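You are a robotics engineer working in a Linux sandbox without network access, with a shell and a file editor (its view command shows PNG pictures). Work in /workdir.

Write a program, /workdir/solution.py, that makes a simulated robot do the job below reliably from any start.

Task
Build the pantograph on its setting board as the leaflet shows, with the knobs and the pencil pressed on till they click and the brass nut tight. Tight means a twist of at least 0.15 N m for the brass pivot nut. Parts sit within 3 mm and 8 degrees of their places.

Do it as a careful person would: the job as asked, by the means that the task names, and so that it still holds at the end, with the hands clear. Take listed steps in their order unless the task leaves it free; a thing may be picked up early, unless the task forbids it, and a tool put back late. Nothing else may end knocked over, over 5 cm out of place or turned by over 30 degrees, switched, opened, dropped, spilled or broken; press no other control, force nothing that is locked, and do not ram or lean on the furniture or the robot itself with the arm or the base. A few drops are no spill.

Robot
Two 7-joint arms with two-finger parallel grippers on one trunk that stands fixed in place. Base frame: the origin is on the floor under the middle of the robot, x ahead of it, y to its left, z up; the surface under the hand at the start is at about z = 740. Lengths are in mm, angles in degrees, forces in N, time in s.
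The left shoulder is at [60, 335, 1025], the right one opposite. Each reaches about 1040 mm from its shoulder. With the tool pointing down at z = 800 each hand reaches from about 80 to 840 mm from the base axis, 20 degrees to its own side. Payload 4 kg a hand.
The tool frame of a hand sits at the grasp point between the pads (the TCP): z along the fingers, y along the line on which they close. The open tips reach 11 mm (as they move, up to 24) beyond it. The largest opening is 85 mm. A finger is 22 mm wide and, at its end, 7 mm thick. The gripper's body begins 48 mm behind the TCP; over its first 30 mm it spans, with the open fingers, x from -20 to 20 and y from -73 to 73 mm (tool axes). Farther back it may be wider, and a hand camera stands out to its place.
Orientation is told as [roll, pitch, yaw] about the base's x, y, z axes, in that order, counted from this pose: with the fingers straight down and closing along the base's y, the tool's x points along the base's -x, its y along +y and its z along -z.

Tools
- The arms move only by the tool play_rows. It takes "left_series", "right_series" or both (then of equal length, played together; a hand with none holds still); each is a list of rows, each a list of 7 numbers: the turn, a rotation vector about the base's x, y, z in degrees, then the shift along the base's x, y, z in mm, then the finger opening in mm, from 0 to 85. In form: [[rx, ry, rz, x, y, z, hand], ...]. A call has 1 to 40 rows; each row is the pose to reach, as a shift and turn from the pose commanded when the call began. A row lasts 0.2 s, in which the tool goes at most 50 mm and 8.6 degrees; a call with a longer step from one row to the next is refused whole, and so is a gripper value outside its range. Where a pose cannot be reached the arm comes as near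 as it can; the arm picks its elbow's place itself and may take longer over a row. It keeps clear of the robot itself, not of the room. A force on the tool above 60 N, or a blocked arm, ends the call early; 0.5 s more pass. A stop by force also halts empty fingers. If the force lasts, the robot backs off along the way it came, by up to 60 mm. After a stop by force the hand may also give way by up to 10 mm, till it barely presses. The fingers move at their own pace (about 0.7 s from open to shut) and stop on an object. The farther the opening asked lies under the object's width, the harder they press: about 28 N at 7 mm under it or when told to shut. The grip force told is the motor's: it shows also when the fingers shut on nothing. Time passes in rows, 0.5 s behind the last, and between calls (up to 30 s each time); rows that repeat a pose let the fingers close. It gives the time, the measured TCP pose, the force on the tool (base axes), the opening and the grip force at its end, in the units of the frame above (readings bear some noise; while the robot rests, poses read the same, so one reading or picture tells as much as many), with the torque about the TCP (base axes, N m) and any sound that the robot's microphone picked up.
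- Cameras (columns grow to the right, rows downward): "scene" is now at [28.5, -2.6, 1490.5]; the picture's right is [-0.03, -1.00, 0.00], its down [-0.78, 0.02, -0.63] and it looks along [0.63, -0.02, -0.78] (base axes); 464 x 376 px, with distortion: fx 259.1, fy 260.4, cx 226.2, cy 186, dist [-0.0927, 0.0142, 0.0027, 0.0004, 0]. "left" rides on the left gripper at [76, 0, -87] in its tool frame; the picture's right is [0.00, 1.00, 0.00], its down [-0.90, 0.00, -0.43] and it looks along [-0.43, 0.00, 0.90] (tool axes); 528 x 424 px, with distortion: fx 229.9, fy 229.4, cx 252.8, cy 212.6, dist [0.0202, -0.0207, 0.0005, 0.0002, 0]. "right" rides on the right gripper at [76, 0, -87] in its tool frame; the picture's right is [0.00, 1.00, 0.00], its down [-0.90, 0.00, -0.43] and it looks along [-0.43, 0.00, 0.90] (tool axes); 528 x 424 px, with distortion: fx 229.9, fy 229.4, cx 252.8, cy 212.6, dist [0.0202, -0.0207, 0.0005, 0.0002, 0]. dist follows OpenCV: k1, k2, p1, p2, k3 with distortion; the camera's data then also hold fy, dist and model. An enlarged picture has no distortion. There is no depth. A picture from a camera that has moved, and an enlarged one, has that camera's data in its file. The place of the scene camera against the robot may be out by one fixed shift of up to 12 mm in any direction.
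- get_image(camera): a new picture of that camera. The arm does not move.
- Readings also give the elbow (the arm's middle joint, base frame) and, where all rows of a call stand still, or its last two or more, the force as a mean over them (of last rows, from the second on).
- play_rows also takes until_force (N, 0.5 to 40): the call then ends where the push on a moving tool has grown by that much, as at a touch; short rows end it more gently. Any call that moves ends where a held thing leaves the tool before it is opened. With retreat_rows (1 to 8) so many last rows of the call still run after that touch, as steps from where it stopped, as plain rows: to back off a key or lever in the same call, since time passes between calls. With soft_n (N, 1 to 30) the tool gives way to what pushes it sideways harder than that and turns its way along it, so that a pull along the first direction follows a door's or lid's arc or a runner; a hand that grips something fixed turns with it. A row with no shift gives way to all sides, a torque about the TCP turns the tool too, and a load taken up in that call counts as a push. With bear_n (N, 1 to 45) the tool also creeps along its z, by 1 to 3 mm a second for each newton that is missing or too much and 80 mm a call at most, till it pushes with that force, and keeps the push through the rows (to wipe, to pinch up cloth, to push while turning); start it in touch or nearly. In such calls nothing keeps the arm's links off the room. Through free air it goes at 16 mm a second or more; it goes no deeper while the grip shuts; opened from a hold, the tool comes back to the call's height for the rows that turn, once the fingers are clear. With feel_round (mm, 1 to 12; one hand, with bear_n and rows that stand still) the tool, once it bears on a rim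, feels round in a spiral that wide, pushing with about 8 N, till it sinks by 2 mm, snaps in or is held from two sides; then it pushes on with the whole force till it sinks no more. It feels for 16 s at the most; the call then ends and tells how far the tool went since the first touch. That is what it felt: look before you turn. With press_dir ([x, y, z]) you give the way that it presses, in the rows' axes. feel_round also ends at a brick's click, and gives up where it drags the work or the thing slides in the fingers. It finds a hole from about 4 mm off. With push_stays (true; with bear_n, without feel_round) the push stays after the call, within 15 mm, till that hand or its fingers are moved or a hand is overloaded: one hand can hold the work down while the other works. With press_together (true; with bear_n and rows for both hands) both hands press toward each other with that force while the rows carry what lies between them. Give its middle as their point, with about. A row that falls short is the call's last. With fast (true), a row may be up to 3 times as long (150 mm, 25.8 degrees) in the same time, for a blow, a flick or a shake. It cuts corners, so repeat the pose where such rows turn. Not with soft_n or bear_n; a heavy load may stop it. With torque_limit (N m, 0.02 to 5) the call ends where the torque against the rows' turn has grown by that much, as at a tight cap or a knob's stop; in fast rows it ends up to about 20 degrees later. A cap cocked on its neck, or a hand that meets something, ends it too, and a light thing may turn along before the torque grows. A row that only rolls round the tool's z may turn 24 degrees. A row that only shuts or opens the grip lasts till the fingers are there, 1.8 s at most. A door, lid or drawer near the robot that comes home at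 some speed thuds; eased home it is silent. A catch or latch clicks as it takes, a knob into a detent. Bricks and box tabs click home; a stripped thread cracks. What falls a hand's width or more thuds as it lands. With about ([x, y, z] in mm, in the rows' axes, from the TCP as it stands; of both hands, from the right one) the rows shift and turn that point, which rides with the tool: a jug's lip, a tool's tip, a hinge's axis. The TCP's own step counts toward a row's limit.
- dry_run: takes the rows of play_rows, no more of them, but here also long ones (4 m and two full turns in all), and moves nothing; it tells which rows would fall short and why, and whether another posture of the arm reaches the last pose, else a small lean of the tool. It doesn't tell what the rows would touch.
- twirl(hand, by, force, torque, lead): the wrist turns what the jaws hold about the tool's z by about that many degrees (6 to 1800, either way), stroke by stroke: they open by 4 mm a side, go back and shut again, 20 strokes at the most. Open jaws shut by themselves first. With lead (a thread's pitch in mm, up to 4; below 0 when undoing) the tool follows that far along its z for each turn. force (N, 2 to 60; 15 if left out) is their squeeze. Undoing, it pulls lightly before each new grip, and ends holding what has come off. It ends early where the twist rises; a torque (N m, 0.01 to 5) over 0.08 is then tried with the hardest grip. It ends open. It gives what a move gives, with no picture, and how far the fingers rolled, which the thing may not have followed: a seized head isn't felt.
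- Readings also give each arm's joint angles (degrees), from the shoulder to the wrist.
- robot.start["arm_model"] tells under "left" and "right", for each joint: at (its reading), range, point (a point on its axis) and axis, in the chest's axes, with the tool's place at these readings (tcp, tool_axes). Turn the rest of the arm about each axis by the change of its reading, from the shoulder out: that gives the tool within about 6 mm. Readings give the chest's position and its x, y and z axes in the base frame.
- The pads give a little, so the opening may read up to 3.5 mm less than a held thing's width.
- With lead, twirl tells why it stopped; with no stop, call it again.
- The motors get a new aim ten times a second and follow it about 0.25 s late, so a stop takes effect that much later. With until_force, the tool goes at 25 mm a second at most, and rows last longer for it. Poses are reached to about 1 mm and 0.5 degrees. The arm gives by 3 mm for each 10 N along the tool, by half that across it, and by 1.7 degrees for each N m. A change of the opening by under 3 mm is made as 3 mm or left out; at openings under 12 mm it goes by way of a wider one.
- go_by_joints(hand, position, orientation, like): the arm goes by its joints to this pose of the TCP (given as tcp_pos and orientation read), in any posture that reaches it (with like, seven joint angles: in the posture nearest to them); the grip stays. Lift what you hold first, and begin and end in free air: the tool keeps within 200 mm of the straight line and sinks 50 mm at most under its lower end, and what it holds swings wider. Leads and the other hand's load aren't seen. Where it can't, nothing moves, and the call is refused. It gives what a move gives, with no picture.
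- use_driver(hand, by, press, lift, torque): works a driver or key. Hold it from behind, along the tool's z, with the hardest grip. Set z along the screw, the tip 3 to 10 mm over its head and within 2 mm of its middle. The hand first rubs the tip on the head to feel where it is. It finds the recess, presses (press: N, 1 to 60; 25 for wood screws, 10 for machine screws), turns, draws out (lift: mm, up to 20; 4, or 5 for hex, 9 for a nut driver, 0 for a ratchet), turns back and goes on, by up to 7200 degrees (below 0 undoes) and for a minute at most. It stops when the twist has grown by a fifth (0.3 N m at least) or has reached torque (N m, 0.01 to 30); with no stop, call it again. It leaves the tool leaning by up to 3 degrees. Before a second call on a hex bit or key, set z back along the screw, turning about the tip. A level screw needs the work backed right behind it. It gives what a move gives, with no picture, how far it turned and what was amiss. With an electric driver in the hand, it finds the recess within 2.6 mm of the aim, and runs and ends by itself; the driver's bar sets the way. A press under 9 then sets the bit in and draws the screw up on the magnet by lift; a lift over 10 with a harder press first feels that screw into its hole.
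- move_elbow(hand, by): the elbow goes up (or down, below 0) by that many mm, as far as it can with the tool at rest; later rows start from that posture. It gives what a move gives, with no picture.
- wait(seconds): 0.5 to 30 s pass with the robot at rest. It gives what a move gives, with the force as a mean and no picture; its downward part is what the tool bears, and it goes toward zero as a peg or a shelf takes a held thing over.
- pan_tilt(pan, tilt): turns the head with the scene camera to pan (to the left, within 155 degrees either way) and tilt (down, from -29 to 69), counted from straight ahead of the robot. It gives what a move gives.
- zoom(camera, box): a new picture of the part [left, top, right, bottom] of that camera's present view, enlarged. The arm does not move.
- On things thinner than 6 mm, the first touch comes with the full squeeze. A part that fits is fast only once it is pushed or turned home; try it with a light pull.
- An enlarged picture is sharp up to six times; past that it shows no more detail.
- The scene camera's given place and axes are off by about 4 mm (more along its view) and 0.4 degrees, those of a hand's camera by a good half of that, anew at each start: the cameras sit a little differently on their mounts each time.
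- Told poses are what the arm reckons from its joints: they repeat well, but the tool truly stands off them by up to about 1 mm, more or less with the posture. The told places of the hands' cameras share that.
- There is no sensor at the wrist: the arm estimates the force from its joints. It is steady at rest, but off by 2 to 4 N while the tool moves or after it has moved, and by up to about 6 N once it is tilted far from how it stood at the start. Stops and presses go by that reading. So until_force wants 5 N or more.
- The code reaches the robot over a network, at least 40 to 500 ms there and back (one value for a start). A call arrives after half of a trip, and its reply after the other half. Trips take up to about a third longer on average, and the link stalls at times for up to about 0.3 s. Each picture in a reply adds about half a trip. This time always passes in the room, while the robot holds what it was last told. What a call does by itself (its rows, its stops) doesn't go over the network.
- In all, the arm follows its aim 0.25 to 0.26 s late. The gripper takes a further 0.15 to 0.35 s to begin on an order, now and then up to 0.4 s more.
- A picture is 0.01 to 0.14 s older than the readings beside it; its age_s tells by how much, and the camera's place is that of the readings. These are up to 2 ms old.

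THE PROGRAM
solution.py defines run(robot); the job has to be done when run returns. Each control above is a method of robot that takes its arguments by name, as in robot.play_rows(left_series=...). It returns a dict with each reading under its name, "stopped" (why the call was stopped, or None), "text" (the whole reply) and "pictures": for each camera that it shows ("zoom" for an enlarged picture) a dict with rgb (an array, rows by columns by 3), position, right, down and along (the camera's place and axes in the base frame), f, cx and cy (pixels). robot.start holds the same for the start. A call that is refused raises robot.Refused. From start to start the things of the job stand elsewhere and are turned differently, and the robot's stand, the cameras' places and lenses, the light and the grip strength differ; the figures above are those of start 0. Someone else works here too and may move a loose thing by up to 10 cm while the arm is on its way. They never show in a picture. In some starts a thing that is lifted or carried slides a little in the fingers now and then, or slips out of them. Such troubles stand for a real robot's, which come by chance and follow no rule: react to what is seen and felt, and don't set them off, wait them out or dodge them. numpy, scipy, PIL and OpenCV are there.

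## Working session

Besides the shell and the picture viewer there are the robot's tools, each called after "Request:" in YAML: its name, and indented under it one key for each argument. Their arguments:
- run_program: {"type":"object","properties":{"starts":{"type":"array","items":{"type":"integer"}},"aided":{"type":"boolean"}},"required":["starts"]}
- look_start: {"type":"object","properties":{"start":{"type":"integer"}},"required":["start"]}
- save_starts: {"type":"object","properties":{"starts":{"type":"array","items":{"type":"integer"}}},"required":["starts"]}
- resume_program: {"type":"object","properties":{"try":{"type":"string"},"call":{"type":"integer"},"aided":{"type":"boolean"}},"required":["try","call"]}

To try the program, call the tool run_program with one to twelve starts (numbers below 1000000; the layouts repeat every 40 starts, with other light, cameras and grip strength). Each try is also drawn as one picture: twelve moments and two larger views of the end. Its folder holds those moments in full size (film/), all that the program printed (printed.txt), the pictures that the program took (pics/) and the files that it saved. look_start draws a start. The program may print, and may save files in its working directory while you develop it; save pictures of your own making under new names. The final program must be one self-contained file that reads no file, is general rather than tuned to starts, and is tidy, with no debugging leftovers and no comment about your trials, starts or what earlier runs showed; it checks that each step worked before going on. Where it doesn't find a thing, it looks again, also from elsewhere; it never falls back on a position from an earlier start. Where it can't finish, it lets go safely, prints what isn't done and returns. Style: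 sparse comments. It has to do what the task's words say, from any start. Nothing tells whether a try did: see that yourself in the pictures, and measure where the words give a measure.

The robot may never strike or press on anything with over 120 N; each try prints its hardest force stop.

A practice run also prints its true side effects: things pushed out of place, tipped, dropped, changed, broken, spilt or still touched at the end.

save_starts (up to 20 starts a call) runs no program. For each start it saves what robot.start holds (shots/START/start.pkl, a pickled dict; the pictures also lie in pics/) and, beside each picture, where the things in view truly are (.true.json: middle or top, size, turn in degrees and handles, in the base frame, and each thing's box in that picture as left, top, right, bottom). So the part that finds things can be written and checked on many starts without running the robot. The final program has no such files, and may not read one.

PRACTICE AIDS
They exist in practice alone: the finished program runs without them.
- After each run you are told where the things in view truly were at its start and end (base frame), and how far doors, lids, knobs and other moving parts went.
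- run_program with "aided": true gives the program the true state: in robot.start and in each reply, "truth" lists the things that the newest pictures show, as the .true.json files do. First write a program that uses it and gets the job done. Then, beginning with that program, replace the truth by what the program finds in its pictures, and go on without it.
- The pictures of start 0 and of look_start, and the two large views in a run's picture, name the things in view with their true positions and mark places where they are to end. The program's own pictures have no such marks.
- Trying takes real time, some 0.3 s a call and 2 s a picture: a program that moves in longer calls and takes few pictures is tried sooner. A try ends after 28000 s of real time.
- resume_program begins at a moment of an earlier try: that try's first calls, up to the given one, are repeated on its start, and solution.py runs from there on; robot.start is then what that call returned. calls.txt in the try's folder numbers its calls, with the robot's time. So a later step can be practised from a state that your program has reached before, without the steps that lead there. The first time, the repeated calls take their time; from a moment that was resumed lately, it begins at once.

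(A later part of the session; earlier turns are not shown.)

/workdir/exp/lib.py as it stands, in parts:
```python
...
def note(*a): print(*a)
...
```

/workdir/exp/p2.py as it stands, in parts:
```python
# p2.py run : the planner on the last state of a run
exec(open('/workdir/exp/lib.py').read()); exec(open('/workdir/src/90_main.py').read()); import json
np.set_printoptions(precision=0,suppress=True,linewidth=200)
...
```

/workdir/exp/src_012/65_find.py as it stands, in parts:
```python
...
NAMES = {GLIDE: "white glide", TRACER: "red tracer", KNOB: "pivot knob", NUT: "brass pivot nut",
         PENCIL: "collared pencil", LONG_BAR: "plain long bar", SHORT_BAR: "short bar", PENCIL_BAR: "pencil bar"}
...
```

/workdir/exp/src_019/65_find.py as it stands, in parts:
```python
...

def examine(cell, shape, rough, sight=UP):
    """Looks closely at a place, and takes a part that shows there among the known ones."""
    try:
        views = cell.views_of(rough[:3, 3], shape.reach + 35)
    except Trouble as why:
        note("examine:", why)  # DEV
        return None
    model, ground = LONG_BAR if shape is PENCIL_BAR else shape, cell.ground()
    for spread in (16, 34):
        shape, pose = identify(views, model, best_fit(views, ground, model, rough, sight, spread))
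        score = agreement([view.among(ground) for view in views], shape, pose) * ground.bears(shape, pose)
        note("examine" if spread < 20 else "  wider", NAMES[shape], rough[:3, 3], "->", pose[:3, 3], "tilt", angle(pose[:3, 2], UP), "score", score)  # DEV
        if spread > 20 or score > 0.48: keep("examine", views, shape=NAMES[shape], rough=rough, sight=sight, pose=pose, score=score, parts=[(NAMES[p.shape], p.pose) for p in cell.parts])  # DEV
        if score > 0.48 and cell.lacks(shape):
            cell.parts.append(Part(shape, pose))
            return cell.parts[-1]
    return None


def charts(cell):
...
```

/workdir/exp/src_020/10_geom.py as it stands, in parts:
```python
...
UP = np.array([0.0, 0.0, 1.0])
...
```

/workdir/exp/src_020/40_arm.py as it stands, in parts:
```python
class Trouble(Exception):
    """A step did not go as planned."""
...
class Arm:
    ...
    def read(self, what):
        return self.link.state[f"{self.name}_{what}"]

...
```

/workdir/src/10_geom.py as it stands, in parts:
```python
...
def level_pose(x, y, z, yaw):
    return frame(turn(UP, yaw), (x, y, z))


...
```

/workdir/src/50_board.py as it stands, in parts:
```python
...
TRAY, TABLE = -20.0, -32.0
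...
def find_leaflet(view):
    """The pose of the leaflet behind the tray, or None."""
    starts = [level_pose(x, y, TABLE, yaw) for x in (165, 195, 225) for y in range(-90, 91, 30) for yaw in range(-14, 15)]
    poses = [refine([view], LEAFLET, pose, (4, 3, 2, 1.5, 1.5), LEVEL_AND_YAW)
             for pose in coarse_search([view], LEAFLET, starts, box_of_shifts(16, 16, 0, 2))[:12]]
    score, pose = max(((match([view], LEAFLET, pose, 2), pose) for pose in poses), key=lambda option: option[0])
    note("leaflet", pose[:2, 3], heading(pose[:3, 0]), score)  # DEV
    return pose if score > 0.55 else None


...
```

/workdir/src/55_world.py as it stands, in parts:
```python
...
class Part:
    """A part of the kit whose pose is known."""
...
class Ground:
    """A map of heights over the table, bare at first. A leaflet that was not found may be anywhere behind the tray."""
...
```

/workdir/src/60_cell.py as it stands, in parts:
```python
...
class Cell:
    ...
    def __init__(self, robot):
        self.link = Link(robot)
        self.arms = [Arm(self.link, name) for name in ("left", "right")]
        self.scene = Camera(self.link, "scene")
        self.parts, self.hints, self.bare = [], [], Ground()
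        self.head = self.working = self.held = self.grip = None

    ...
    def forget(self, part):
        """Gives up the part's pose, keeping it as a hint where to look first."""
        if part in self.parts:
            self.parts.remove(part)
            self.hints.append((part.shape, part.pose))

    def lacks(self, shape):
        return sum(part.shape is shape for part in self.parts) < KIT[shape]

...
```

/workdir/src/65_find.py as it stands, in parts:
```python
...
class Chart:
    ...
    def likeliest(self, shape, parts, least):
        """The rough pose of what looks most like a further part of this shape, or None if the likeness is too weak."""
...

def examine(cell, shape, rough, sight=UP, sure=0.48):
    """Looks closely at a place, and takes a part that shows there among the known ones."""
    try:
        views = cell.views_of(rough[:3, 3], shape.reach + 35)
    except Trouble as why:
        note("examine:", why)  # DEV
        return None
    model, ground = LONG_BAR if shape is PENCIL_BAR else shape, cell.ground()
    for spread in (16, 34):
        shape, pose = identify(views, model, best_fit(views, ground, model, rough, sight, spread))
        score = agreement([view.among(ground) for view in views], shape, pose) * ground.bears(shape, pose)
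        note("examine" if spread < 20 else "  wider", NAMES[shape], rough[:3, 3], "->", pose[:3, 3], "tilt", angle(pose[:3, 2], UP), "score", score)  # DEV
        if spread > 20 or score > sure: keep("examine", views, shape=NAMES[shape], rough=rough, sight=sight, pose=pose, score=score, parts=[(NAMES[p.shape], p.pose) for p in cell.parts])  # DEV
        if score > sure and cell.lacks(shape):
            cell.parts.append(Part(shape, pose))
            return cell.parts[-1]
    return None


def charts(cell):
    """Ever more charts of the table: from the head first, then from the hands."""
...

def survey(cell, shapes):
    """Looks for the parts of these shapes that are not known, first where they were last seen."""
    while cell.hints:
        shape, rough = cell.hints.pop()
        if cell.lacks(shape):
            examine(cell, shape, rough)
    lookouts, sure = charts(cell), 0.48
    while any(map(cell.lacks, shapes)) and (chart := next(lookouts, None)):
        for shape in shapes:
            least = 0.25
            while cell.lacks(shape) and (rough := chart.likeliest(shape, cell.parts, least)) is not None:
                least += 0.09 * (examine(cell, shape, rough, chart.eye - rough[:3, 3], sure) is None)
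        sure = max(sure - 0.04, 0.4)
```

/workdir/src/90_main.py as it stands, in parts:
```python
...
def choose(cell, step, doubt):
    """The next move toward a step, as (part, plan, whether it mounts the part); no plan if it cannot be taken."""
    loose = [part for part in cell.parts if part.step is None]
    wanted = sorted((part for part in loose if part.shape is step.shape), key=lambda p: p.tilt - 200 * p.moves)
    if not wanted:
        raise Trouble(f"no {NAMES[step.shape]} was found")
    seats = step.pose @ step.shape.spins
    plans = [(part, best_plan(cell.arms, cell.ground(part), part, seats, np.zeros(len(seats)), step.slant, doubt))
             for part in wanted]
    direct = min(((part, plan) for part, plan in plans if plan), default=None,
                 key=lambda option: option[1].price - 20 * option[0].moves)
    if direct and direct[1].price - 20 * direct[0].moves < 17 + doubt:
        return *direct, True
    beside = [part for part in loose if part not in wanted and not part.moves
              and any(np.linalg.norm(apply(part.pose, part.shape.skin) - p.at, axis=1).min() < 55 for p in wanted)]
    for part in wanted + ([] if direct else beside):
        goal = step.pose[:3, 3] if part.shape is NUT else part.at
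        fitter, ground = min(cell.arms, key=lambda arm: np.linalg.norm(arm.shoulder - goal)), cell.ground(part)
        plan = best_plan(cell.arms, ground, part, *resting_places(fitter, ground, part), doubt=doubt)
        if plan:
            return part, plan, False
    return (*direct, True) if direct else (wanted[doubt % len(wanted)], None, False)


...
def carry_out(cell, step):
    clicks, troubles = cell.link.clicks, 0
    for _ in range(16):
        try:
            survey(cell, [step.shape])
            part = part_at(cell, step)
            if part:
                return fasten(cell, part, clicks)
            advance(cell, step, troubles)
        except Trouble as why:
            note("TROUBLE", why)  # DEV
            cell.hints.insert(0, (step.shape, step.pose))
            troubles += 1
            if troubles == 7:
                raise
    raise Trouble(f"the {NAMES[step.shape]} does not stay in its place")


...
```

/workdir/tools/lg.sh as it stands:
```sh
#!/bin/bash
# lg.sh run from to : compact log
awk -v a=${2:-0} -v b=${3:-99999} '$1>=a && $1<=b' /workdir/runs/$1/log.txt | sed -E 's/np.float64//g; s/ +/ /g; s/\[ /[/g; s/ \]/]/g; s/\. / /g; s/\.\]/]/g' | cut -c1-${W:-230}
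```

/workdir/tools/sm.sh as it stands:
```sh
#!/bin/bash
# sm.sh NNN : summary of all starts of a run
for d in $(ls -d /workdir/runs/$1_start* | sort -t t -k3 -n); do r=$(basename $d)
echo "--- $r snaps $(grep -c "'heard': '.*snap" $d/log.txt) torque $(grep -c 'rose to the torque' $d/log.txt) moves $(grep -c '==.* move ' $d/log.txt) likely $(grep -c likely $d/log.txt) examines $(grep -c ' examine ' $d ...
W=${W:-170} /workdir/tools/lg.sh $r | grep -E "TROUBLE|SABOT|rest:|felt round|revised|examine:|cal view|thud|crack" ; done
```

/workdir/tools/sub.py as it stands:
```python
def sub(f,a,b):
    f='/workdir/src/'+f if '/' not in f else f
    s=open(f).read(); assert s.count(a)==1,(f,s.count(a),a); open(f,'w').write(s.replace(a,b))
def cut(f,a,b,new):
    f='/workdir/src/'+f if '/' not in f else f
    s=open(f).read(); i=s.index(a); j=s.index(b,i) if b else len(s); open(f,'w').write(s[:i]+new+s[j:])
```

View /workdir/view/a.png

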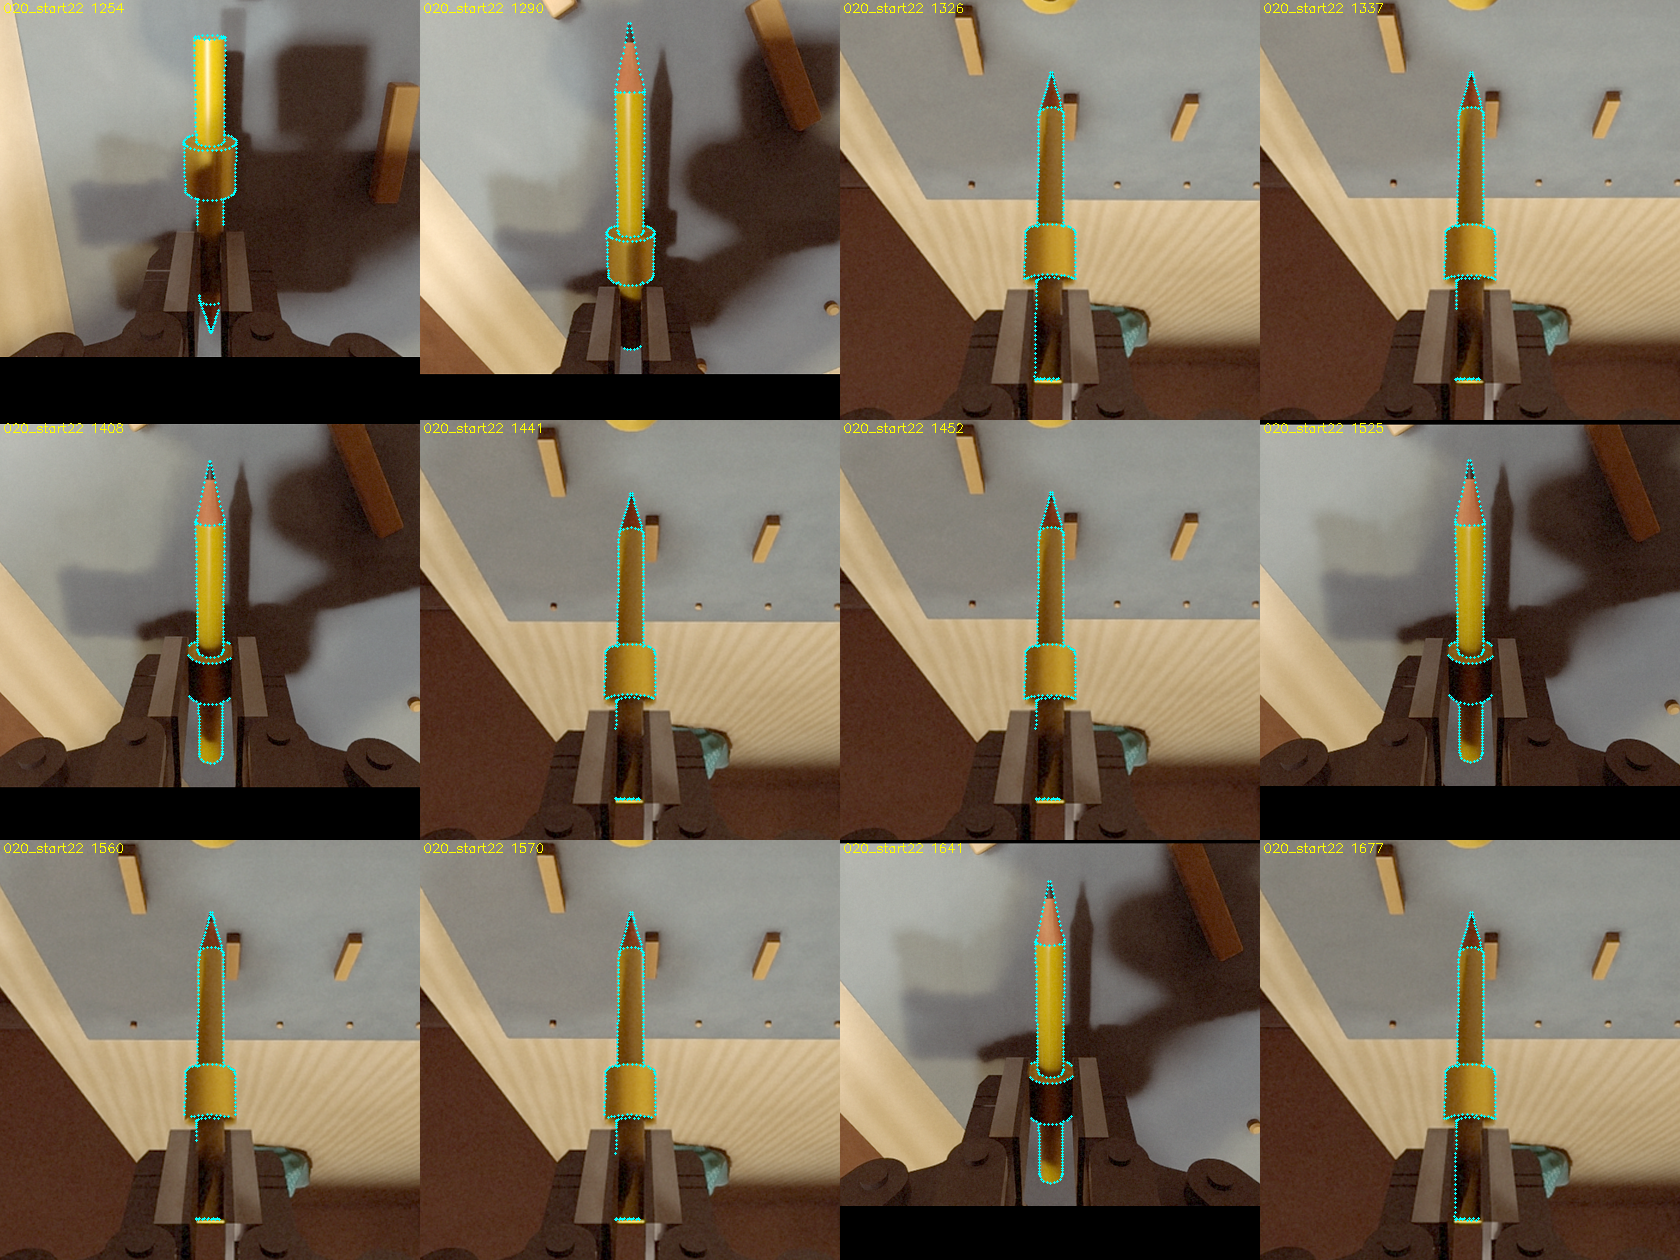

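```bash
cd /workdir && python3 - <<'EOF'
exec(open('tools/sub.py').read())
sub('65_find.py','def examine(cell, shape, rough, sight=UP, sure=0.48):','def examine(cell, shape, rough, sight=UP):')
sub('65_find.py','if spread > 20 or score > sure: keep','if spread > 20 or score > 0.48: keep')
sub('65_find.py','''        if score > sure and cell.lacks(shape):
            cell.parts.append(Part(shape, pose))
            return cell.parts[-1]
''','''        if score > 0.48 and cell.lacks(shape):
            cell.parts.append(Part(shape, pose))
            return cell.parts[-1]
        if score > 0.39:
            cell.doubtful.append((score, Part(shape, pose)))
''')
cut('65_find.py','def survey(cell, shapes):',None,'''def survey(cell, shapes):
    """Looks for the parts of these shapes that are not known, first where they were last seen."""
    cell.doubtful, lookouts = [], charts(cell)
    while cell.hints:
        shape, rough = cell.hints.pop()
        if cell.lacks(shape):
            examine(cell, shape, rough)
    while any(map(cell.lacks, shapes)) and (chart := next(lookouts, None)):
        for shape in shapes:
            least = 0.25
            while cell.lacks(shape) and (rough := chart.likeliest(shape, cell.parts, least)) is not None:
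                least += 0.09 * (examine(cell, shape, rough, chart.eye - rough[:3, 3]) is None)


def accept_doubtful(cell, shape):
    """Takes the best of the faint sightings for a part, less readily where a move has failed."""
    options = [(score - 0.05 * sum(np.linalg.norm(part.at - at) < 15 for at in cell.failures), part)
               for score, part in cell.doubtful if part.shape is shape]
    if not options:
        raise Trouble(f"no {NAMES[shape]} was found")
    cell.parts.append(max(options, key=lambda option: option[0])[1])
    note("doubtful", NAMES[shape], cell.parts[-1].at, sorted(o[0] for o in options))  # DEV
''')
sub('60_cell.py','self.parts, self.hints, self.bare = [], [], Ground()','''self.bare = Ground()
        self.parts, self.hints, self.doubtful, self.failures = [], [], [], []''')
sub('60_cell.py','''            self.hints.append((part.shape, part.pose))
''','''            self.hints.append((part.shape, part.pose))
            self.failures.append(part.at)
''')
sub('90_main.py','''    if not wanted:
        raise Trouble(f"no {NAMES[step.shape]} was found")
''','')
sub('90_main.py','''            survey(cell, [step.shape])
''','''            survey(cell, [step.shape])
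            if all(part.step not in (None, step) for part in cell.parts if part.shape is step.shape):
                accept_doubtful(cell, step.shape)
''')
sub('50_board.py','''    starts = [level_pose(x, y, TABLE, yaw) for x in (165, 195, 225) for y in range(-90, 91, 30) for yaw in range(-14, 15)]
''','''    starts = [level_pose(x, y, TABLE, yaw)
              for x, y, yaw in itertools.product((165, 195, 225), range(-120, 121, 30), range(-14, 15))]
''')
EOF
grep -n "part.step not in" -B3 -A8 src/90_main.py; python3 - <<'EOF'
import collections, numpy as np
S=collections.namedtuple('S','name pose')
a=S('a',np.eye(4)); b=S('b',np.eye(4))
print(a not in (None,b), a not in (None,a))
EOF
tools/build.sh dev; python3 tools/names.py | grep -v "unused local"
```

```text
137-    for _ in range(16):
138-        try:
139-            survey(cell, [step.shape])
140:            if all(part.step not in (None, step) for part in cell.parts if part.shape is step.shape):
141-                accept_doubtful(cell, step.shape)
142-            part = part_at(cell, step)
143-            if part:
144-                return fasten(cell, part, clicks)
145-            advance(cell, step, troubles)
146-        except Trouble as why:
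147-            note("TROUBLE", why)  # DEV
148-            cell.hints.insert(0, (step.shape, step.pose))
True False
1974 solution.py
undefined []
unused ['_']
unused methods []
long [1128, 1142, 1203, 1256, 1275, 1450, 1491]
```

Request:
run_program:
  starts: [0,2,3,19,22,11,16,17,21,23]
  aided: true

```text
start 0: the program ran to its end; ended at 969 s after 451 calls; force stops 0; side effects: none; picture: runs/021_start0/film.png
truly, at the start (base frame, mm): white glide middle [704.0, 358.0, 776.0], turned -150.0 degrees; white glide middle [773.0, 310.0, 776.0], turned -28.0 degrees; red tracer middle [532.0, 371.0, 764.0], turned 73.0 degrees; white glide middle [488.0, 371.0, 764.0], turned -18.0 degrees; plain long bar middle [620.0, 165.0, 764.0], turned -180.0 degrees; short bar middle [620.0, 230.0, 764.0], turned -180.0 degrees; pencil bar middle [620.0, -285.0, 770.0], turned -180.0 degrees; short bar middle [620.0, -350.0, 764.0], turned -180.0 degrees; pivot knob middle [453.0, -373.0, 747.0], turned 131.0 degrees; pivot knob middle [538.0, -459.0, 759.0], turned -115.0 degrees; pivot knob middle [521.0, -354.0, 759.0], turned 135.0 degrees; brass pivot nut middle [495.0, -169.0, 759.0], turned 80.0 degrees; collared pencil middle [745.0, -360.0, 801.0], turned -90.0 degrees; pantograph parts board middle [620.0, -60.0, 774.0], turned -90.0 degrees; setting board middle [645.0, -60.0, 776.0], turned -90.0 degrees
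truly, at the end (base frame, mm): white glide middle [661.0, -129.0, 783.0], turned -168.0 degrees; white glide middle [746.0, -59.0, 783.0], turned -28.0 degrees; red tracer middle [576.0, -60.0, 783.0], turned 28.0 degrees; white glide middle [661.0, 11.0, 783.0], turned -48.0 degrees; plain long bar middle [661.0, 11.0, 788.0], turned 141.0 degrees; short bar middle [618.0, -24.0, 796.0], turned 39.0 degrees; pencil bar middle [661.0, -129.0, 802.0], turned -141.0 degrees; short bar middle [619.0, -94.0, 788.0], turned 141.0 degrees; pivot knob middle [576.0, -60.0, 807.0], turned 67.0 degrees; brass pivot nut middle [575.0, 80.0, 799.0], turned 76.0 degrees; collared pencil middle [576.0, -199.0, 806.0], turned -59.0 degrees

start 2: the program ran to its end; ended at 1419 s after 775 calls; force stops 0; side effects: none; picture: runs/021_start2/film.png
truly, at the start (base frame, mm): white glide middle [783.0, 421.0, 764.0], turned -96.0 degrees; white glide middle [673.0, 466.0, 751.0], turned 175.0 degrees; red tracer middle [486.0, 120.0, 776.0], turned -150.0 degrees; white glide middle [738.0, 402.0, 776.0], turned -9.0 degrees; plain long bar middle [620.0, 215.0, 764.0], turned -180.0 degrees; short bar middle [620.0, 280.0, 764.0], turned -180.0 degrees; pencil bar middle [620.0, -235.0, 770.0], turned -180.0 degrees; short bar middle [620.0, -300.0, 764.0], turned -180.0 degrees; pivot knob middle [476.0, -111.0, 759.0], turned 17.0 degrees; pivot knob middle [490.0, -289.0, 759.0], turned -39.0 degrees; pivot knob middle [737.0, -366.0, 759.0], turned -136.0 degrees; pivot knob middle [584.0, -476.0, 747.0], turned -75.0 degrees; brass pivot nut middle [475.0, -445.0, 753.0], turned -10.0 degrees; collared pencil middle [745.0, -310.0, 801.0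], turned -90.0 degrees; setting board middle [645.0, -10.0, 776.0], turned -90.0 degrees; pantograph parts board middle [620.0, -10.0, 774.0], turned -90.0 degrees
truly, at the end (base frame, mm): white glide middle [660.0, -80.0, 783.0], turned 122.0 degrees; red tracer middle [575.0, -10.0, 783.0], turned -166.0 degrees; plain long bar middle [660.0, 61.0, 788.0], turned 141.0 degrees; short bar middle [617.0, -45.0, 788.0], turned 140.0 degrees; pencil bar middle [645.0, -151.0, 770.0], turned -156.0 degrees; short bar middle [618.0, 25.0, 796.0], turned -141.0 degrees; pivot knob middle [476.0, -111.0, 759.0], turned 17.0 degrees; pivot knob middle [490.0, -289.0, 759.0], turned -39.0 degrees; pivot knob middle [737.0, -366.0, 759.0], turned -136.0 degrees; pivot knob middle [584.0, -476.0, 747.0], turned -75.0 degrees; brass pivot nut middle [475.0, -445.0, 753.0], turned -10.0 degrees; collared pencil middle [745.0, -310.0, 801.0], turned -90.0 degrees
Stopped: no pencil bar was found.
Not done: the pencil bar; the knob on the apex pin; the knob on the left pin; the knob on the right pin; the knob on the tracer pin; the brass nut; the pencil.

start 3: the program ran to its end; ended at 1070 s after 548 calls; force stops 0; side effects: none; picture: runs/021_start3/film.png
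truly, at the start (base frame, mm): white glide middle [457.0, 498.0, 776.0], turned -72.0 degrees; white glide middle [460.0, 396.0, 776.0], turned -32.0 degrees; red tracer middle [421.0, 230.0, 776.0], turned -128.0 degrees; white glide middle [581.0, 547.0, 751.0], turned 1.0 degrees; plain long bar middle [570.0, 315.0, 764.0], turned -180.0 degrees; short bar middle [570.0, 380.0, 764.0], turned -180.0 degrees; pencil bar middle [570.0, -135.0, 770.0], turned -180.0 degrees; short bar middle [570.0, -200.0, 764.0], turned -180.0 degrees; pivot knob middle [403.0, -241.0, 747.0], turned -73.0 degrees; pivot knob middle [697.0, -296.0, 759.0], turned -23.0 degrees; pivot knob middle [587.0, -315.0, 759.0], turned -43.0 degrees; pivot knob middle [653.0, -369.0, 747.0], turned -30.0 degrees; brass pivot nut middle [419.0, 4.0, 759.0], turned 96.0 degrees; collared pencil middle [695.0, -210.0, 801.0], turned -90.0 degrees; setting board middle [595.0, 90.0, 776.0], turned -90.0 degrees; pantograph parts board middle [570.0, 90.0, 774.0], turned -90.0 degrees
truly, at the end (base frame, mm): white glide middle [611.0, 160.0, 783.0], turned -117.0 degrees; white glide middle [696.0, 91.0, 783.0], turned -62.0 degrees; red tracer middle [526.0, 91.0, 783.0], turned -124.0 degrees; white glide middle [611.0, 21.0, 783.0], turned -78.0 degrees; plain long bar middle [611.0, 160.0, 788.0], turned 140.0 degrees; short bar middle [569.0, 56.0, 788.0], turned 141.0 degrees; pencil bar middle [611.0, 21.0, 802.0], turned -140.0 degrees; short bar middle [569.0, 126.0, 796.0], turned -141.0 degrees; pivot knob middle [611.0, 160.0, 807.0], turned -65.0 degrees; pivot knob middle [611.0, 21.0, 807.0], turned 117.0 degrees; pivot knob middle [696.0, 91.0, 807.0], turned 63.0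 degrees; pivot knob middle [526.0, 91.0, 807.0], turned 12.0 degrees; brass pivot nut middle [525.0, 230.0, 799.0], turned 100.0 degrees; collared pencil middle [526.0, -49.0, 806.0], turned -40.0 degrees

start 19: the program ran to its end; ended at 1182 s after 546 calls; force stops 0; side effects: none; picture: runs/021_start19/film.png
truly, at the start (base frame, mm): white glide middle [697.0, 369.0, 764.0], turned 90.0 degrees; white glide middle [784.0, 314.0, 751.0], turned -90.0 degrees; red tracer middle [517.0, 382.0, 751.0], turned -1.0 degrees; white glide middle [458.0, 255.0, 776.0], turned 77.0 degrees; plain long bar middle [570.0, 165.0, 764.0], turned -180.0 degrees; short bar middle [570.0, 230.0, 764.0], turned -180.0 degrees; pencil bar middle [570.0, -285.0, 770.0], turned -180.0 degrees; short bar middle [570.0, -350.0, 764.0], turned -180.0 degrees; pivot knob middle [405.0, -440.0, 749.0], turned 75.0 degrees; pivot knob middle [478.0, -327.0, 759.0], turned 170.0 degrees; pivot knob middle [468.0, -537.0, 749.0], turned -9.0 degrees; pivot knob middle [423.0, -246.0, 759.0], turned -143.0 degrees; brass pivot nut middle [404.0, -401.0, 749.0], turned 10.0 degrees; collared pencil middle [695.0, -360.0, 801.0], turned -90.0 degrees; setting board middle [595.0, -60.0, 776.0], turned -90.0 degrees; pantograph parts board middle [570.0, -60.0, 774.0], turned -90.0 degrees
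truly, at the end (base frame, mm): white glide middle [611.0, -129.0, 783.0], turned -95.0 degrees; red tracer middle [526.0, -59.0, 783.0], turned -56.0 degrees; white glide middle [610.0, 11.0, 783.0], turned 58.0 degrees; plain long bar middle [610.0, 11.0, 788.0], turned 141.0 degrees; short bar middle [568.0, -24.0, 796.0], turned -141.0 degrees; pencil bar middle [611.0, -129.0, 802.0], turned -140.0 degrees; short bar middle [568.0, -94.0, 788.0], turned 140.0 degrees; pivot knob middle [526.0, -59.0, 807.0], turned 83.0 degrees; pivot knob middle [610.0, 11.0, 807.0], turned -137.0 degrees; pivot knob middle [695.0, -59.0, 807.0], turned -127.0 degrees; brass pivot nut middle [525.0, 81.0, 799.0], turned 20.0 degrees; collared pencil middle [527.0, -200.0, 806.0], turned -60.0 degrees

start 22: the program ran to its end; ended at 1326 s after 596 calls; force stops 0; side effects: none; picture: runs/021_start22/film.png
truly, at the start (base frame, mm): white glide middle [696.0, 467.0, 751.0], turned 178.0 degrees; white glide middle [670.0, 404.0, 776.0], turned 94.0 degrees; red tracer middle [481.0, 303.0, 763.0], turned -174.0 degrees; white glide middle [406.0, 379.0, 764.0], turned -164.0 degrees; plain long bar middle [570.0, 215.0, 764.0], turned -180.0 degrees; short bar middle [570.0, 280.0, 764.0], turned -180.0 degrees; pencil bar middle [570.0, -235.0, 770.0], turned -180.0 degrees; short bar middle [570.0, -300.0, 764.0], turned -180.0 degrees; pivot knob middle [663.0, -419.0, 759.0], turned -156.0 degrees; pivot knob middle [480.0, -444.0, 749.0], turned 6.0 degrees; pivot knob middle [433.0, -335.0, 759.0], turned -138.0 degrees; pivot knob middle [738.0, -419.0, 747.0], turned -95.0 degrees; brass pivot nut middle [401.0, -237.0, 753.0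], turned -86.0 degrees; collared pencil middle [695.0, -310.0, 801.0], turned -90.0 degrees; setting board middle [595.0, -10.0, 776.0], turned -90.0 degrees; pantograph parts board middle [570.0, -10.0, 774.0], turned -90.0 degrees
truly, at the end (base frame, mm): white glide middle [610.0, -78.0, 783.0], turned 108.0 degrees; red tracer middle [525.0, -9.0, 783.0], turned 43.0 degrees; white glide middle [695.0, -8.0, 783.0], turned 29.0 degrees; plain long bar middle [610.0, 61.0, 788.0], turned 141.0 degrees; short bar middle [568.0, -43.0, 788.0], turned 141.0 degrees; pencil bar middle [611.0, -78.0, 802.0], turned -141.0 degrees; short bar middle [568.0, 27.0, 796.0], turned -141.0 degrees; pivot knob middle [610.0, 61.0, 807.0], turned -111.0 degrees; pivot knob middle [525.0, -9.0, 807.0], turned -111.0 degrees; pivot knob middle [610.0, -78.0, 807.0], turned -120.0 degrees; pivot knob middle [695.0, -8.0, 807.0], turned -65.0 degrees; brass pivot nut middle [525.0, 131.0, 799.0], turned -54.0 degrees; collared pencil middle [526.0, -148.0, 806.0], turned -148.0 degrees

start 11: the program ran to its end; ended at 1185 s after 660 calls; force stops 0; side effects: none; picture: runs/021_start11/film.png
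truly, at the start (base frame, mm): white glide middle [406.0, 252.0, 753.0], turned 49.0 degrees; white glide middle [428.0, 320.0, 776.0], turned 145.0 degrees; red tracer middle [614.0, 371.0, 753.0], turned 156.0 degrees; white glide middle [693.0, 347.0, 776.0], turned 97.0 degrees; plain long bar middle [570.0, 165.0, 764.0], turned -180.0 degrees; short bar middle [570.0, 230.0, 764.0], turned -180.0 degrees; pencil bar middle [570.0, -285.0, 770.0], turned -180.0 degrees; short bar middle [570.0, -350.0, 764.0], turned -180.0 degrees; pivot knob middle [566.0, -492.0, 747.0], turned 38.0 degrees; pivot knob middle [611.0, -510.0, 747.0], turned 163.0 degrees; pivot knob middle [455.0, -345.0, 759.0], turned 24.0 degrees; pivot knob middle [401.0, -479.0, 747.0], turned 125.0 degrees; brass pivot nut middle [578.0, -427.0, 759.0], turned -126.0 degrees; collared pencil middle [695.0, -360.0, 801.0], turned -90.0 degrees; pantograph parts board middle [570.0, -60.0, 774.0], turned -90.0 degrees; setting board middle [595.0, -60.0, 776.0], turned -90.0 degrees
truly, at the end (base frame, mm): white glide middle [610.0, -130.0, 783.0], turned 72.0 degrees; white glide middle [610.0, 10.0, 783.0], turned 115.0 degrees; red tracer middle [525.0, -60.0, 783.0], turned -45.0 degrees; white glide middle [695.0, -60.0, 783.0], turned 67.0 degrees; plain long bar middle [604.0, 72.0, 782.0], turned 151.0 degrees; short bar middle [570.0, 230.0, 764.0], turned -180.0 degrees; pencil bar middle [570.0, -285.0, 770.0], turned -180.0 degrees; short bar middle [570.0, -350.0, 764.0], turned -180.0 degrees; pivot knob middle [566.0, -492.0, 747.0], turned 38.0 degrees; pivot knob middle [611.0, -510.0, 747.0], turned 163.0 degrees; pivot knob middle [455.0, -345.0, 759.0], turned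 24.0 degrees; pivot knob middle [401.0, -479.0, 747.0], turned 125.0 degrees; brass pivot nut middle [578.0, -427.0, 759.0], turned -126.0 degrees; collared pencil middle [695.0, -360.0, 801.0], turned -90.0 degrees
Stopped: no plain long bar was found.
Not done: the plain long bar; the lower short bar; the upper short bar; the pencil bar; the knob on the apex pin; the knob on the left pin; the knob on the right pin; the knob on the tracer pin; the brass nut; the pencil.

start 16: the program ran to its end; ended at 1080 s after 503 calls; force stops 0; side effects: none; picture: runs/021_start16/film.png
truly, at the start (base frame, mm): white glide middle [619.0, 469.0, 753.0], turned -17.0 degrees; white glide middle [510.0, 467.0, 764.0], turned -92.0 degrees; red tracer middle [732.0, 470.0, 764.0], turned 124.0 degrees; white glide middle [417.0, 361.0, 776.0], turned 30.0 degrees; plain long bar middle [570.0, 265.0, 764.0], turned -180.0 degrees; short bar middle [570.0, 330.0, 764.0], turned 180.0 degrees; pencil bar middle [570.0, -185.0, 770.0], turned -180.0 degrees; short bar middle [570.0, -250.0, 764.0], turned 180.0 degrees; pivot knob middle [548.0, -394.0, 747.0], turned -32.0 degrees; pivot knob middle [404.0, -71.0, 747.0], turned -34.0 degrees; pivot knob middle [601.0, -379.0, 759.0], turned 38.0 degrees; pivot knob middle [668.0, -390.0, 747.0], turned 88.0 degrees; brass pivot nut middle [444.0, -2.0, 759.0], turned -170.0 degrees; collared pencil middle [695.0, -260.0, 801.0], turned -90.0 degrees; setting board middle [595.0, 40.0, 776.0], turned -90.0 degrees; pantograph parts board middle [570.0, 40.0, 774.0], turned -90.0 degrees
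truly, at the end (base frame, mm): white glide middle [611.0, 111.0, 783.0], turned 132.0 degrees; white glide middle [696.0, 41.0, 783.0], turned 102.0 degrees; red tracer middle [526.0, 41.0, 783.0], turned 18.0 degrees; white glide middle [611.0, -29.0, 783.0], turned -101.0 degrees; plain long bar middle [611.0, 111.0, 788.0], turned 141.0 degrees; short bar middle [569.0, 6.0, 788.0], turned 140.0 degrees; pencil bar middle [611.0, -29.0, 802.0], turned -141.0 degrees; short bar middle [569.0, 76.0, 796.0], turned -141.0 degrees; pivot knob middle [526.0, 41.0, 807.0], turned 43.0 degrees; brass pivot nut middle [526.0, 180.0, 799.0], turned 162.0 degrees; collared pencil middle [526.0, -98.0, 806.0], turned -89.0 degrees

start 17: the program ran to its end; ended at 1228 s after 562 calls; force stops 0; side effects: none; picture: runs/021_start17/film.png
truly, at the start (base frame, mm): white glide middle [452.0, 253.0, 764.0], turned 160.0 degrees; white glide middle [518.0, 298.0, 776.0], turned 116.0 degrees; red tracer middle [660.0, 401.0, 776.0], turned 135.0 degrees; white glide middle [786.0, 420.0, 764.0], turned 40.0 degrees; plain long bar middle [620.0, 215.0, 764.0], turned -180.0 degrees; short bar middle [620.0, 280.0, 764.0], turned -180.0 degrees; pencil bar middle [620.0, -235.0, 770.0], turned -180.0 degrees; short bar middle [620.0, -300.0, 764.0], turned -180.0 degrees; pivot knob middle [475.0, -89.0, 759.0], turned 149.0 degrees; pivot knob middle [420.0, -337.0, 747.0], turned 110.0 degrees; pivot knob middle [448.0, -401.0, 749.0], turned 90.0 degrees; pivot knob middle [657.0, -381.0, 759.0], turned 21.0 degrees; brass pivot nut middle [789.0, -421.0, 747.0], turned 23.0 degrees; collared pencil middle [745.0, -310.0, 801.0], turned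 -90.0 degrees; pantograph parts board middle [620.0, -10.0, 774.0], turned -90.0 degrees; setting board middle [645.0, -10.0, 776.0], turned -90.0 degrees
truly, at the end (base frame, mm): white glide middle [661.0, -79.0, 783.0], turned -155.0 degrees; white glide middle [661.0, 61.0, 783.0], turned 101.0 degrees; red tracer middle [576.0, -9.0, 783.0], turned -168.0 degrees; plain long bar middle [662.0, 61.0, 788.0], turned 141.0 degrees; short bar middle [619.0, 26.0, 796.0], turned -141.0 degrees; pencil bar middle [661.0, -79.0, 802.0], turned -140.0 degrees; short bar middle [619.0, -44.0, 788.0], turned 140.0 degrees; pivot knob middle [661.0, 61.0, 807.0], turned 154.0 degrees; brass pivot nut middle [576.0, 130.0, 799.0], turned 46.0 degrees; collared pencil middle [576.0, -149.0, 806.0], turned -76.0 degrees

start 21: the program ran to its end; ended at 1189 s after 556 calls; force stops 0; side effects: none; picture: runs/021_start21/film.png
truly, at the start (base frame, mm): white glide middle [606.0, 505.0, 776.0], turned 49.0 degrees; white glide middle [477.0, 353.0, 776.0], turned -69.0 degrees; red tracer middle [484.0, 556.0, 751.0], turned 171.0 degrees; white glide middle [766.0, 568.0, 751.0], turned -180.0 degrees; plain long bar middle [620.0, 315.0, 764.0], turned -180.0 degrees; short bar middle [620.0, 380.0, 764.0], turned -180.0 degrees; pencil bar middle [620.0, -135.0, 770.0], turned -180.0 degrees; short bar middle [620.0, -200.0, 764.0], turned -180.0 degrees; pivot knob middle [723.0, -275.0, 759.0], turned -16.0 degrees; pivot knob middle [469.0, -92.0, 759.0], turned 132.0 degrees; pivot knob middle [606.0, -286.0, 759.0], turned 71.0 degrees; pivot knob middle [762.0, -328.0, 759.0], turned 96.0 degrees; brass pivot nut middle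 [493.0, -252.0, 759.0], turned -147.0 degrees; collared pencil middle [745.0, -210.0, 801.0], turned -90.0 degrees; pantograph parts board middle [620.0, 90.0, 774.0], turned -90.0 degrees; setting board middle [645.0, 90.0, 776.0], turned -90.0 degrees
truly, at the end (base frame, mm): white glide middle [746.0, 88.0, 783.0], turned 33.0 degrees; white glide middle [661.0, 158.0, 783.0], turned -100.0 degrees; red tracer middle [577.0, 88.0, 783.0], turned -123.0 degrees; white glide middle [661.0, 18.0, 783.0], turned 145.0 degrees; plain long bar middle [661.0, 158.0, 788.0], turned 140.0 degrees; short bar middle [619.0, 124.0, 796.0], turned -141.0 degrees; pencil bar middle [660.0, 18.0, 802.0], turned -141.0 degrees; short bar middle [619.0, 54.0, 788.0], turned 141.0 degrees; pivot knob middle [577.0, 88.0, 807.0], turned 71.0 degrees; pivot knob middle [746.0, 88.0, 807.0], turned -162.0 degrees; pivot knob middle [661.0, 18.0, 807.0], turned 122.0 degrees; pivot knob middle [661.0, 158.0, 807.0], turned 119.0 degrees; brass pivot nut middle [576.0, 228.0, 799.0], turned -150.0 degrees; collared pencil middle [575.0, -51.0, 806.0], turned -137.0 degrees

start 23: the program ran to its end; ended at 1069 s after 545 calls; force stops 0; side effects: none; picture: runs/021_start23/film.png
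truly, at the start (base frame, mm): white glide middle [471.0, 163.0, 776.0], turned 123.0 degrees; white glide middle [476.0, 39.0, 776.0], turned -136.0 degrees; red tracer middle [751.0, 277.0, 776.0], turned 177.0 degrees; white glide middle [514.0, 318.0, 764.0], turned -69.0 degrees; plain long bar middle [620.0, 115.0, 764.0], turned -180.0 degrees; short bar middle [620.0, 180.0, 764.0], turned -180.0 degrees; pencil bar middle [620.0, -335.0, 770.0], turned -180.0 degrees; short bar middle [620.0, -400.0, 764.0], turned -180.0 degrees; pivot knob middle [818.0, -492.0, 747.0], turned -71.0 degrees; pivot knob middle [419.0, -503.0, 747.0], turned -97.0 degrees; pivot knob middle [424.0, -329.0, 747.0], turned -121.0 degrees; pivot knob middle [653.0, -491.0, 759.0], turned 86.0 degrees; brass pivot nut middle [450.0, -247.0, 753.0], turned -84.0 degrees; collared pencil middle [745.0, -410.0, 801.0], turned -90.0 degrees; setting board middle [645.0, -110.0, 776.0], turned -90.0 degrees; pantograph parts board middle [620.0, -110.0, 774.0], turned -90.0 degrees
truly, at the end (base frame, mm): white glide middle [661.0, -40.0, 783.0], turned 83.0 degrees; white glide middle [746.0, -109.0, 783.0], turned 169.0 degrees; red tracer middle [576.0, -110.0, 783.0], turned -177.0 degrees; white glide middle [661.0, -179.0, 783.0], turned 129.0 degrees; plain long bar middle [661.0, -40.0, 788.0], turned 141.0 degrees; short bar middle [619.0, -74.0, 796.0], turned 39.0 degrees; pencil bar middle [662.0, -179.0, 802.0], turned -140.0 degrees; short bar middle [619.0, -144.0, 788.0], turned 141.0 degrees; pivot knob middle [661.0, -40.0, 807.0], turned 147.0 degrees; pivot knob middle [661.0, -179.0, 807.0], turned -40.0 degrees; pivot knob middle [576.0, -110.0, 807.0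], turned 58.0 degrees; pivot knob middle [746.0, -109.0, 807.0], turned 116.0 degrees; brass pivot nut middle [576.0, 30.0, 799.0], turned -156.0 degrees; collared pencil middle [577.0, -250.0, 806.0], turned -59.0 degrees
```

```bash
cd /workdir; W=150 tools/sm.sh 021 | grep -v "FAILED\|TROUBLE sabotage" | cut -c1-150; grep -h leaflet runs/021_*/log.txt
```

```text
--- 021_start0 snaps 5 torque 2 moves 0 likely 15 examines 23 
 265.6 #143 TROUBLE the left arm was stopped: stopped in row 7 (left hand): the held thing left the tool; the commanded pose is now the measured one
 443.0 #241 SABOTAGE the pencil bar [-52.38 -174.88 90.31]
 489.0 #272 SABOTAGE the knob on the apex pin [133.01 -292.1 87.21]
 490.4 #273 > play_rows {'heard': 'thud'}
 666.6 #384 SABOTAGE the brass nut [-109.66 15.32 78.81]
--- 021_start2 snaps 0 torque 0 moves 2 likely 74 examines 89 Stopped: no pencil bar was found. Not done: the pencil bar; the knob on the apex pin; th
 188.3 #104 SABOTAGE the white glide in the apex hole [90.93 4.42 107.25]
 227.8 #133 TROUBLE the white glide has moved
 275.4 #157 SABOTAGE the white glide in the right hole [-41.07 303.26 110.55]
 370.3 #222 TROUBLE the left arm was stopped: stopped in row 4 (left hand): the held thing left the tool; the commanded pose is now the measured one
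 407.8 #248 SABOTAGE the lower short bar [-26.57 -85.71 78.71]
 480.9 #297 TROUBLE the right arm was stopped: stopped in row 10 (right hand): the held thing left the tool; the commanded pose is now the measured on
 633.8 #379 TROUBLE no pencil bar was found
 787.3 #458 TROUBLE no pencil bar was found
 938.8 #537 TROUBLE no pencil bar was found
1091.3 #616 TROUBLE no pencil bar was found
1255.6 #695 TROUBLE no pencil bar was found
1413.3 #774 TROUBLE no pencil bar was found
--- 021_start3 snaps 5 torque 2 moves 2 likely 14 examines 27 
 271.8 #167 SABOTAGE the plain long bar [-15.62 111.09 89.54]
 312.5 #197 SABOTAGE the lower short bar [-27.81 -35.4 78.54]
 382.0 #238 felt round [0.84 1.27 23.11] [-1.5 0 10.3] [0.02 0.29 0.06]
 407.6 #246 felt round [0.9 -1.24 23.07] [-0.3 1.7 8.8] [0.01 -0.27 0.69]
 433.0 #254 felt round [1.7 -1.87 22.69] [-0.2 2.7 8.2] [0.13 -0.1 -1.34]
 452.3 #262 felt round [0.5 0.84 10.29] [1.4 -1.4 2.3] [4.51 6.85 0.38]
 508.4 #305 SABOTAGE the pencil bar [-25.09 -135.18 89.03]
 592.5 #359 SABOTAGE the knob on the left pin [-160.04 -259.53 86.44]
 659.0 #399 SABOTAGE the knob on the right pin [65.78 -254.75 123.23]
 660.4 #400 > play_rows {'heard': 'thud'}
1024.4 #519 SABOTAGE the pencil [-70.28 -140.04 139.73]
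--- 021_start11 snaps 0 torque 0 moves 2 likely 75 examines 85 Stopped: no plain long bar was found. Not done: the plain long bar; the lower short bar
 324.4 #192 SABOTAGE the plain long bar [-25.46 135.18 88.34]
 474.0 #277 TROUBLE no plain long bar was found
 608.8 #352 TROUBLE no plain long bar was found
 744.9 #426 TROUBLE no plain long bar was found
 895.3 #506 TROUBLE no plain long bar was found
1037.9 #585 TROUBLE no plain long bar was found
1177.1 #659 TROUBLE no plain long bar was found
--- 021_start16 snaps 5 torque 2 moves 4 likely 14 examines 25 
 191.9 #101 SABOTAGE the white glide in the apex hole [10.22 100.03 107.4]
 279.9 #150 SABOTAGE the white glide in the left hole [-40.15 81.22 106.7]
 413.5 #217 SABOTAGE the red tracer in the tracer hole [-35.32 71.33 88.9]
 952.9 #434 SABOTAGE the pencil [-13.55 -193.25 144.57]
 954.2 #435 > play_rows {'heard': 'thud'}
--- 021_start17 snaps 5 torque 2 moves 6 likely 14 examines 28 
 315.3 #160 SABOTAGE the red tracer in the tracer hole [-38.72 166.68 108.76]
 553.4 #288 SABOTAGE the knob on the left pin [-5.69 53.79 81.06]
 676.2 #360 SABOTAGE the knob on the right pin [-25.34 -141.86 80.26]
 799.1 #432 TROUBLE the fingers did not get the knob
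 846.8 #456 SABOTAGE the knob on the tracer pin [-125.37 -227.53 87.66]
--- 021_start19 snaps 5 torque 2 moves 6 likely 14 examines 29 
 34.5 #14 cal view: the right arm does not reach there
 399.5 #198 SABOTAGE the plain long bar [-41.37 180.15 88.71]
 447.1 #228 SABOTAGE the lower short bar [-27.41 72.96 78.61]
 529.2 #271 SABOTAGE the upper short bar [-66.05 3.74 80.45]
 578.0 #301 SABOTAGE the knob on the apex pin [-33.69 -164.91 79.05]
 844.4 #459 SABOTAGE the knob on the tracer pin [-52.04 -130.63 88.15]
--- 021_start21 snaps 5 torque 2 moves 2 likely 13 examines 26 
 225.1 #116 SABOTAGE the white glide in the left hole [-95.48 185.69 90.88]
 352.4 #193 TROUBLE the left arm was stopped: stopped in row 5 (left hand): the held thing left the tool; the commanded pose is now the measured one
 388.0 #217 SABOTAGE the lower short bar [-27.06 45.94 78.98]
 445.2 #250 SABOTAGE the upper short bar [-41.45 26.23 86.48]
 523.3 #296 SABOTAGE the knob on the apex pin [98.08 1.15 82.38]
 629.2 #362 SABOTAGE the knob on the right pin [-3.27 -171.37 79.65]
 685.0 #399 SABOTAGE the knob on the tracer pin [-19.72 -121.65 88.45]
 743.3 #428 felt round [0.46 2.15 6.59] [1.4 -2 9.8] [0.09 -0.51 0.85]
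 770.1 #436 felt round [-6.58 6.53 4.57] [1.6 -2.4 9.1] [0.02 -1.28 -0.29]
 788.0 #444 felt round [0.08 -2.59 0.91] [0.8 -0.8 4.1] [0.99 -1.42 -0.39]
 859.8 #483 felt round [0.13 -1.89 4.9] [-2.8 0.4 0.5] [0.25 -0.21 0.14]
1082.7 #504 TROUBLE the pencil has moved
1100.3 #514 SABOTAGE the pencil [-37.27 -178.74 145.85]
--- 021_start22 snaps 5 torque 2 moves 7 likely 15 examines 32 
 226.9 #106 TROUBLE the left arm was stopped: stopped in row 5 (left hand): the held thing left the tool; the commanded pose is now the measured one
 335.9 #164 SABOTAGE the white glide in the right hole [49.04 310.71 100.98]
 337.4 #165 > play_rows {'heard': 'thud'}
 493.6 #242 SABOTAGE the red tracer in the tracer hole [-79.31 -9.39 110.28]
 546.1 #272 SABOTAGE the plain long bar [-45.87 201.74 89.18]
 961.2 #504 felt round [-1.13 1.01 6.06] [-0.2 0.4 0.5] [-0.92 -1.4 -0.06]
1189.2 #527 SABOTAGE the pencil [5.54 -211.27 144.67]
--- 021_start23 snaps 5 torque 2 moves 7 likely 15 examines 28 
 233.5 #127 SABOTAGE the white glide in the left hole [15.02 69.55 58.73]
 262.8 #144 SABOTAGE the white glide in the right hole [-1.42 -46.46 103.08]
 323.6 #180 SABOTAGE the red tracer in the tracer hole [-42.61 82.68 108.78]
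 381.5 #213 SABOTAGE the plain long bar [-24.09 101.66 89.48]
  62.4 #29 leaflet [183.08  -1.49] -1.02 0.98
  58.0 #29 leaflet [169.47  24.61] -4.39 0.96
  61.6 #29 leaflet [180.24  47.25] 7.25 0.98
  66.5 #29 leaflet [180.74 -88.05] -2.12 0.98
  63.2 #28 leaflet [188.12 -14.52] 8.3 0.98
  58.5 #29 leaflet [167.96  51.51] 0.88 0.97
  64.0 #29 leaflet [172.96  44.15] 3.0 0.98
  67.1 #29 leaflet [171.75 -22.36] 2.71 0.98
  58.8 #29 leaflet [186.18 -56.09] -2.48 0.98
  58.9 #29 leaflet [181.48   5.39] -3.27 0.97
```

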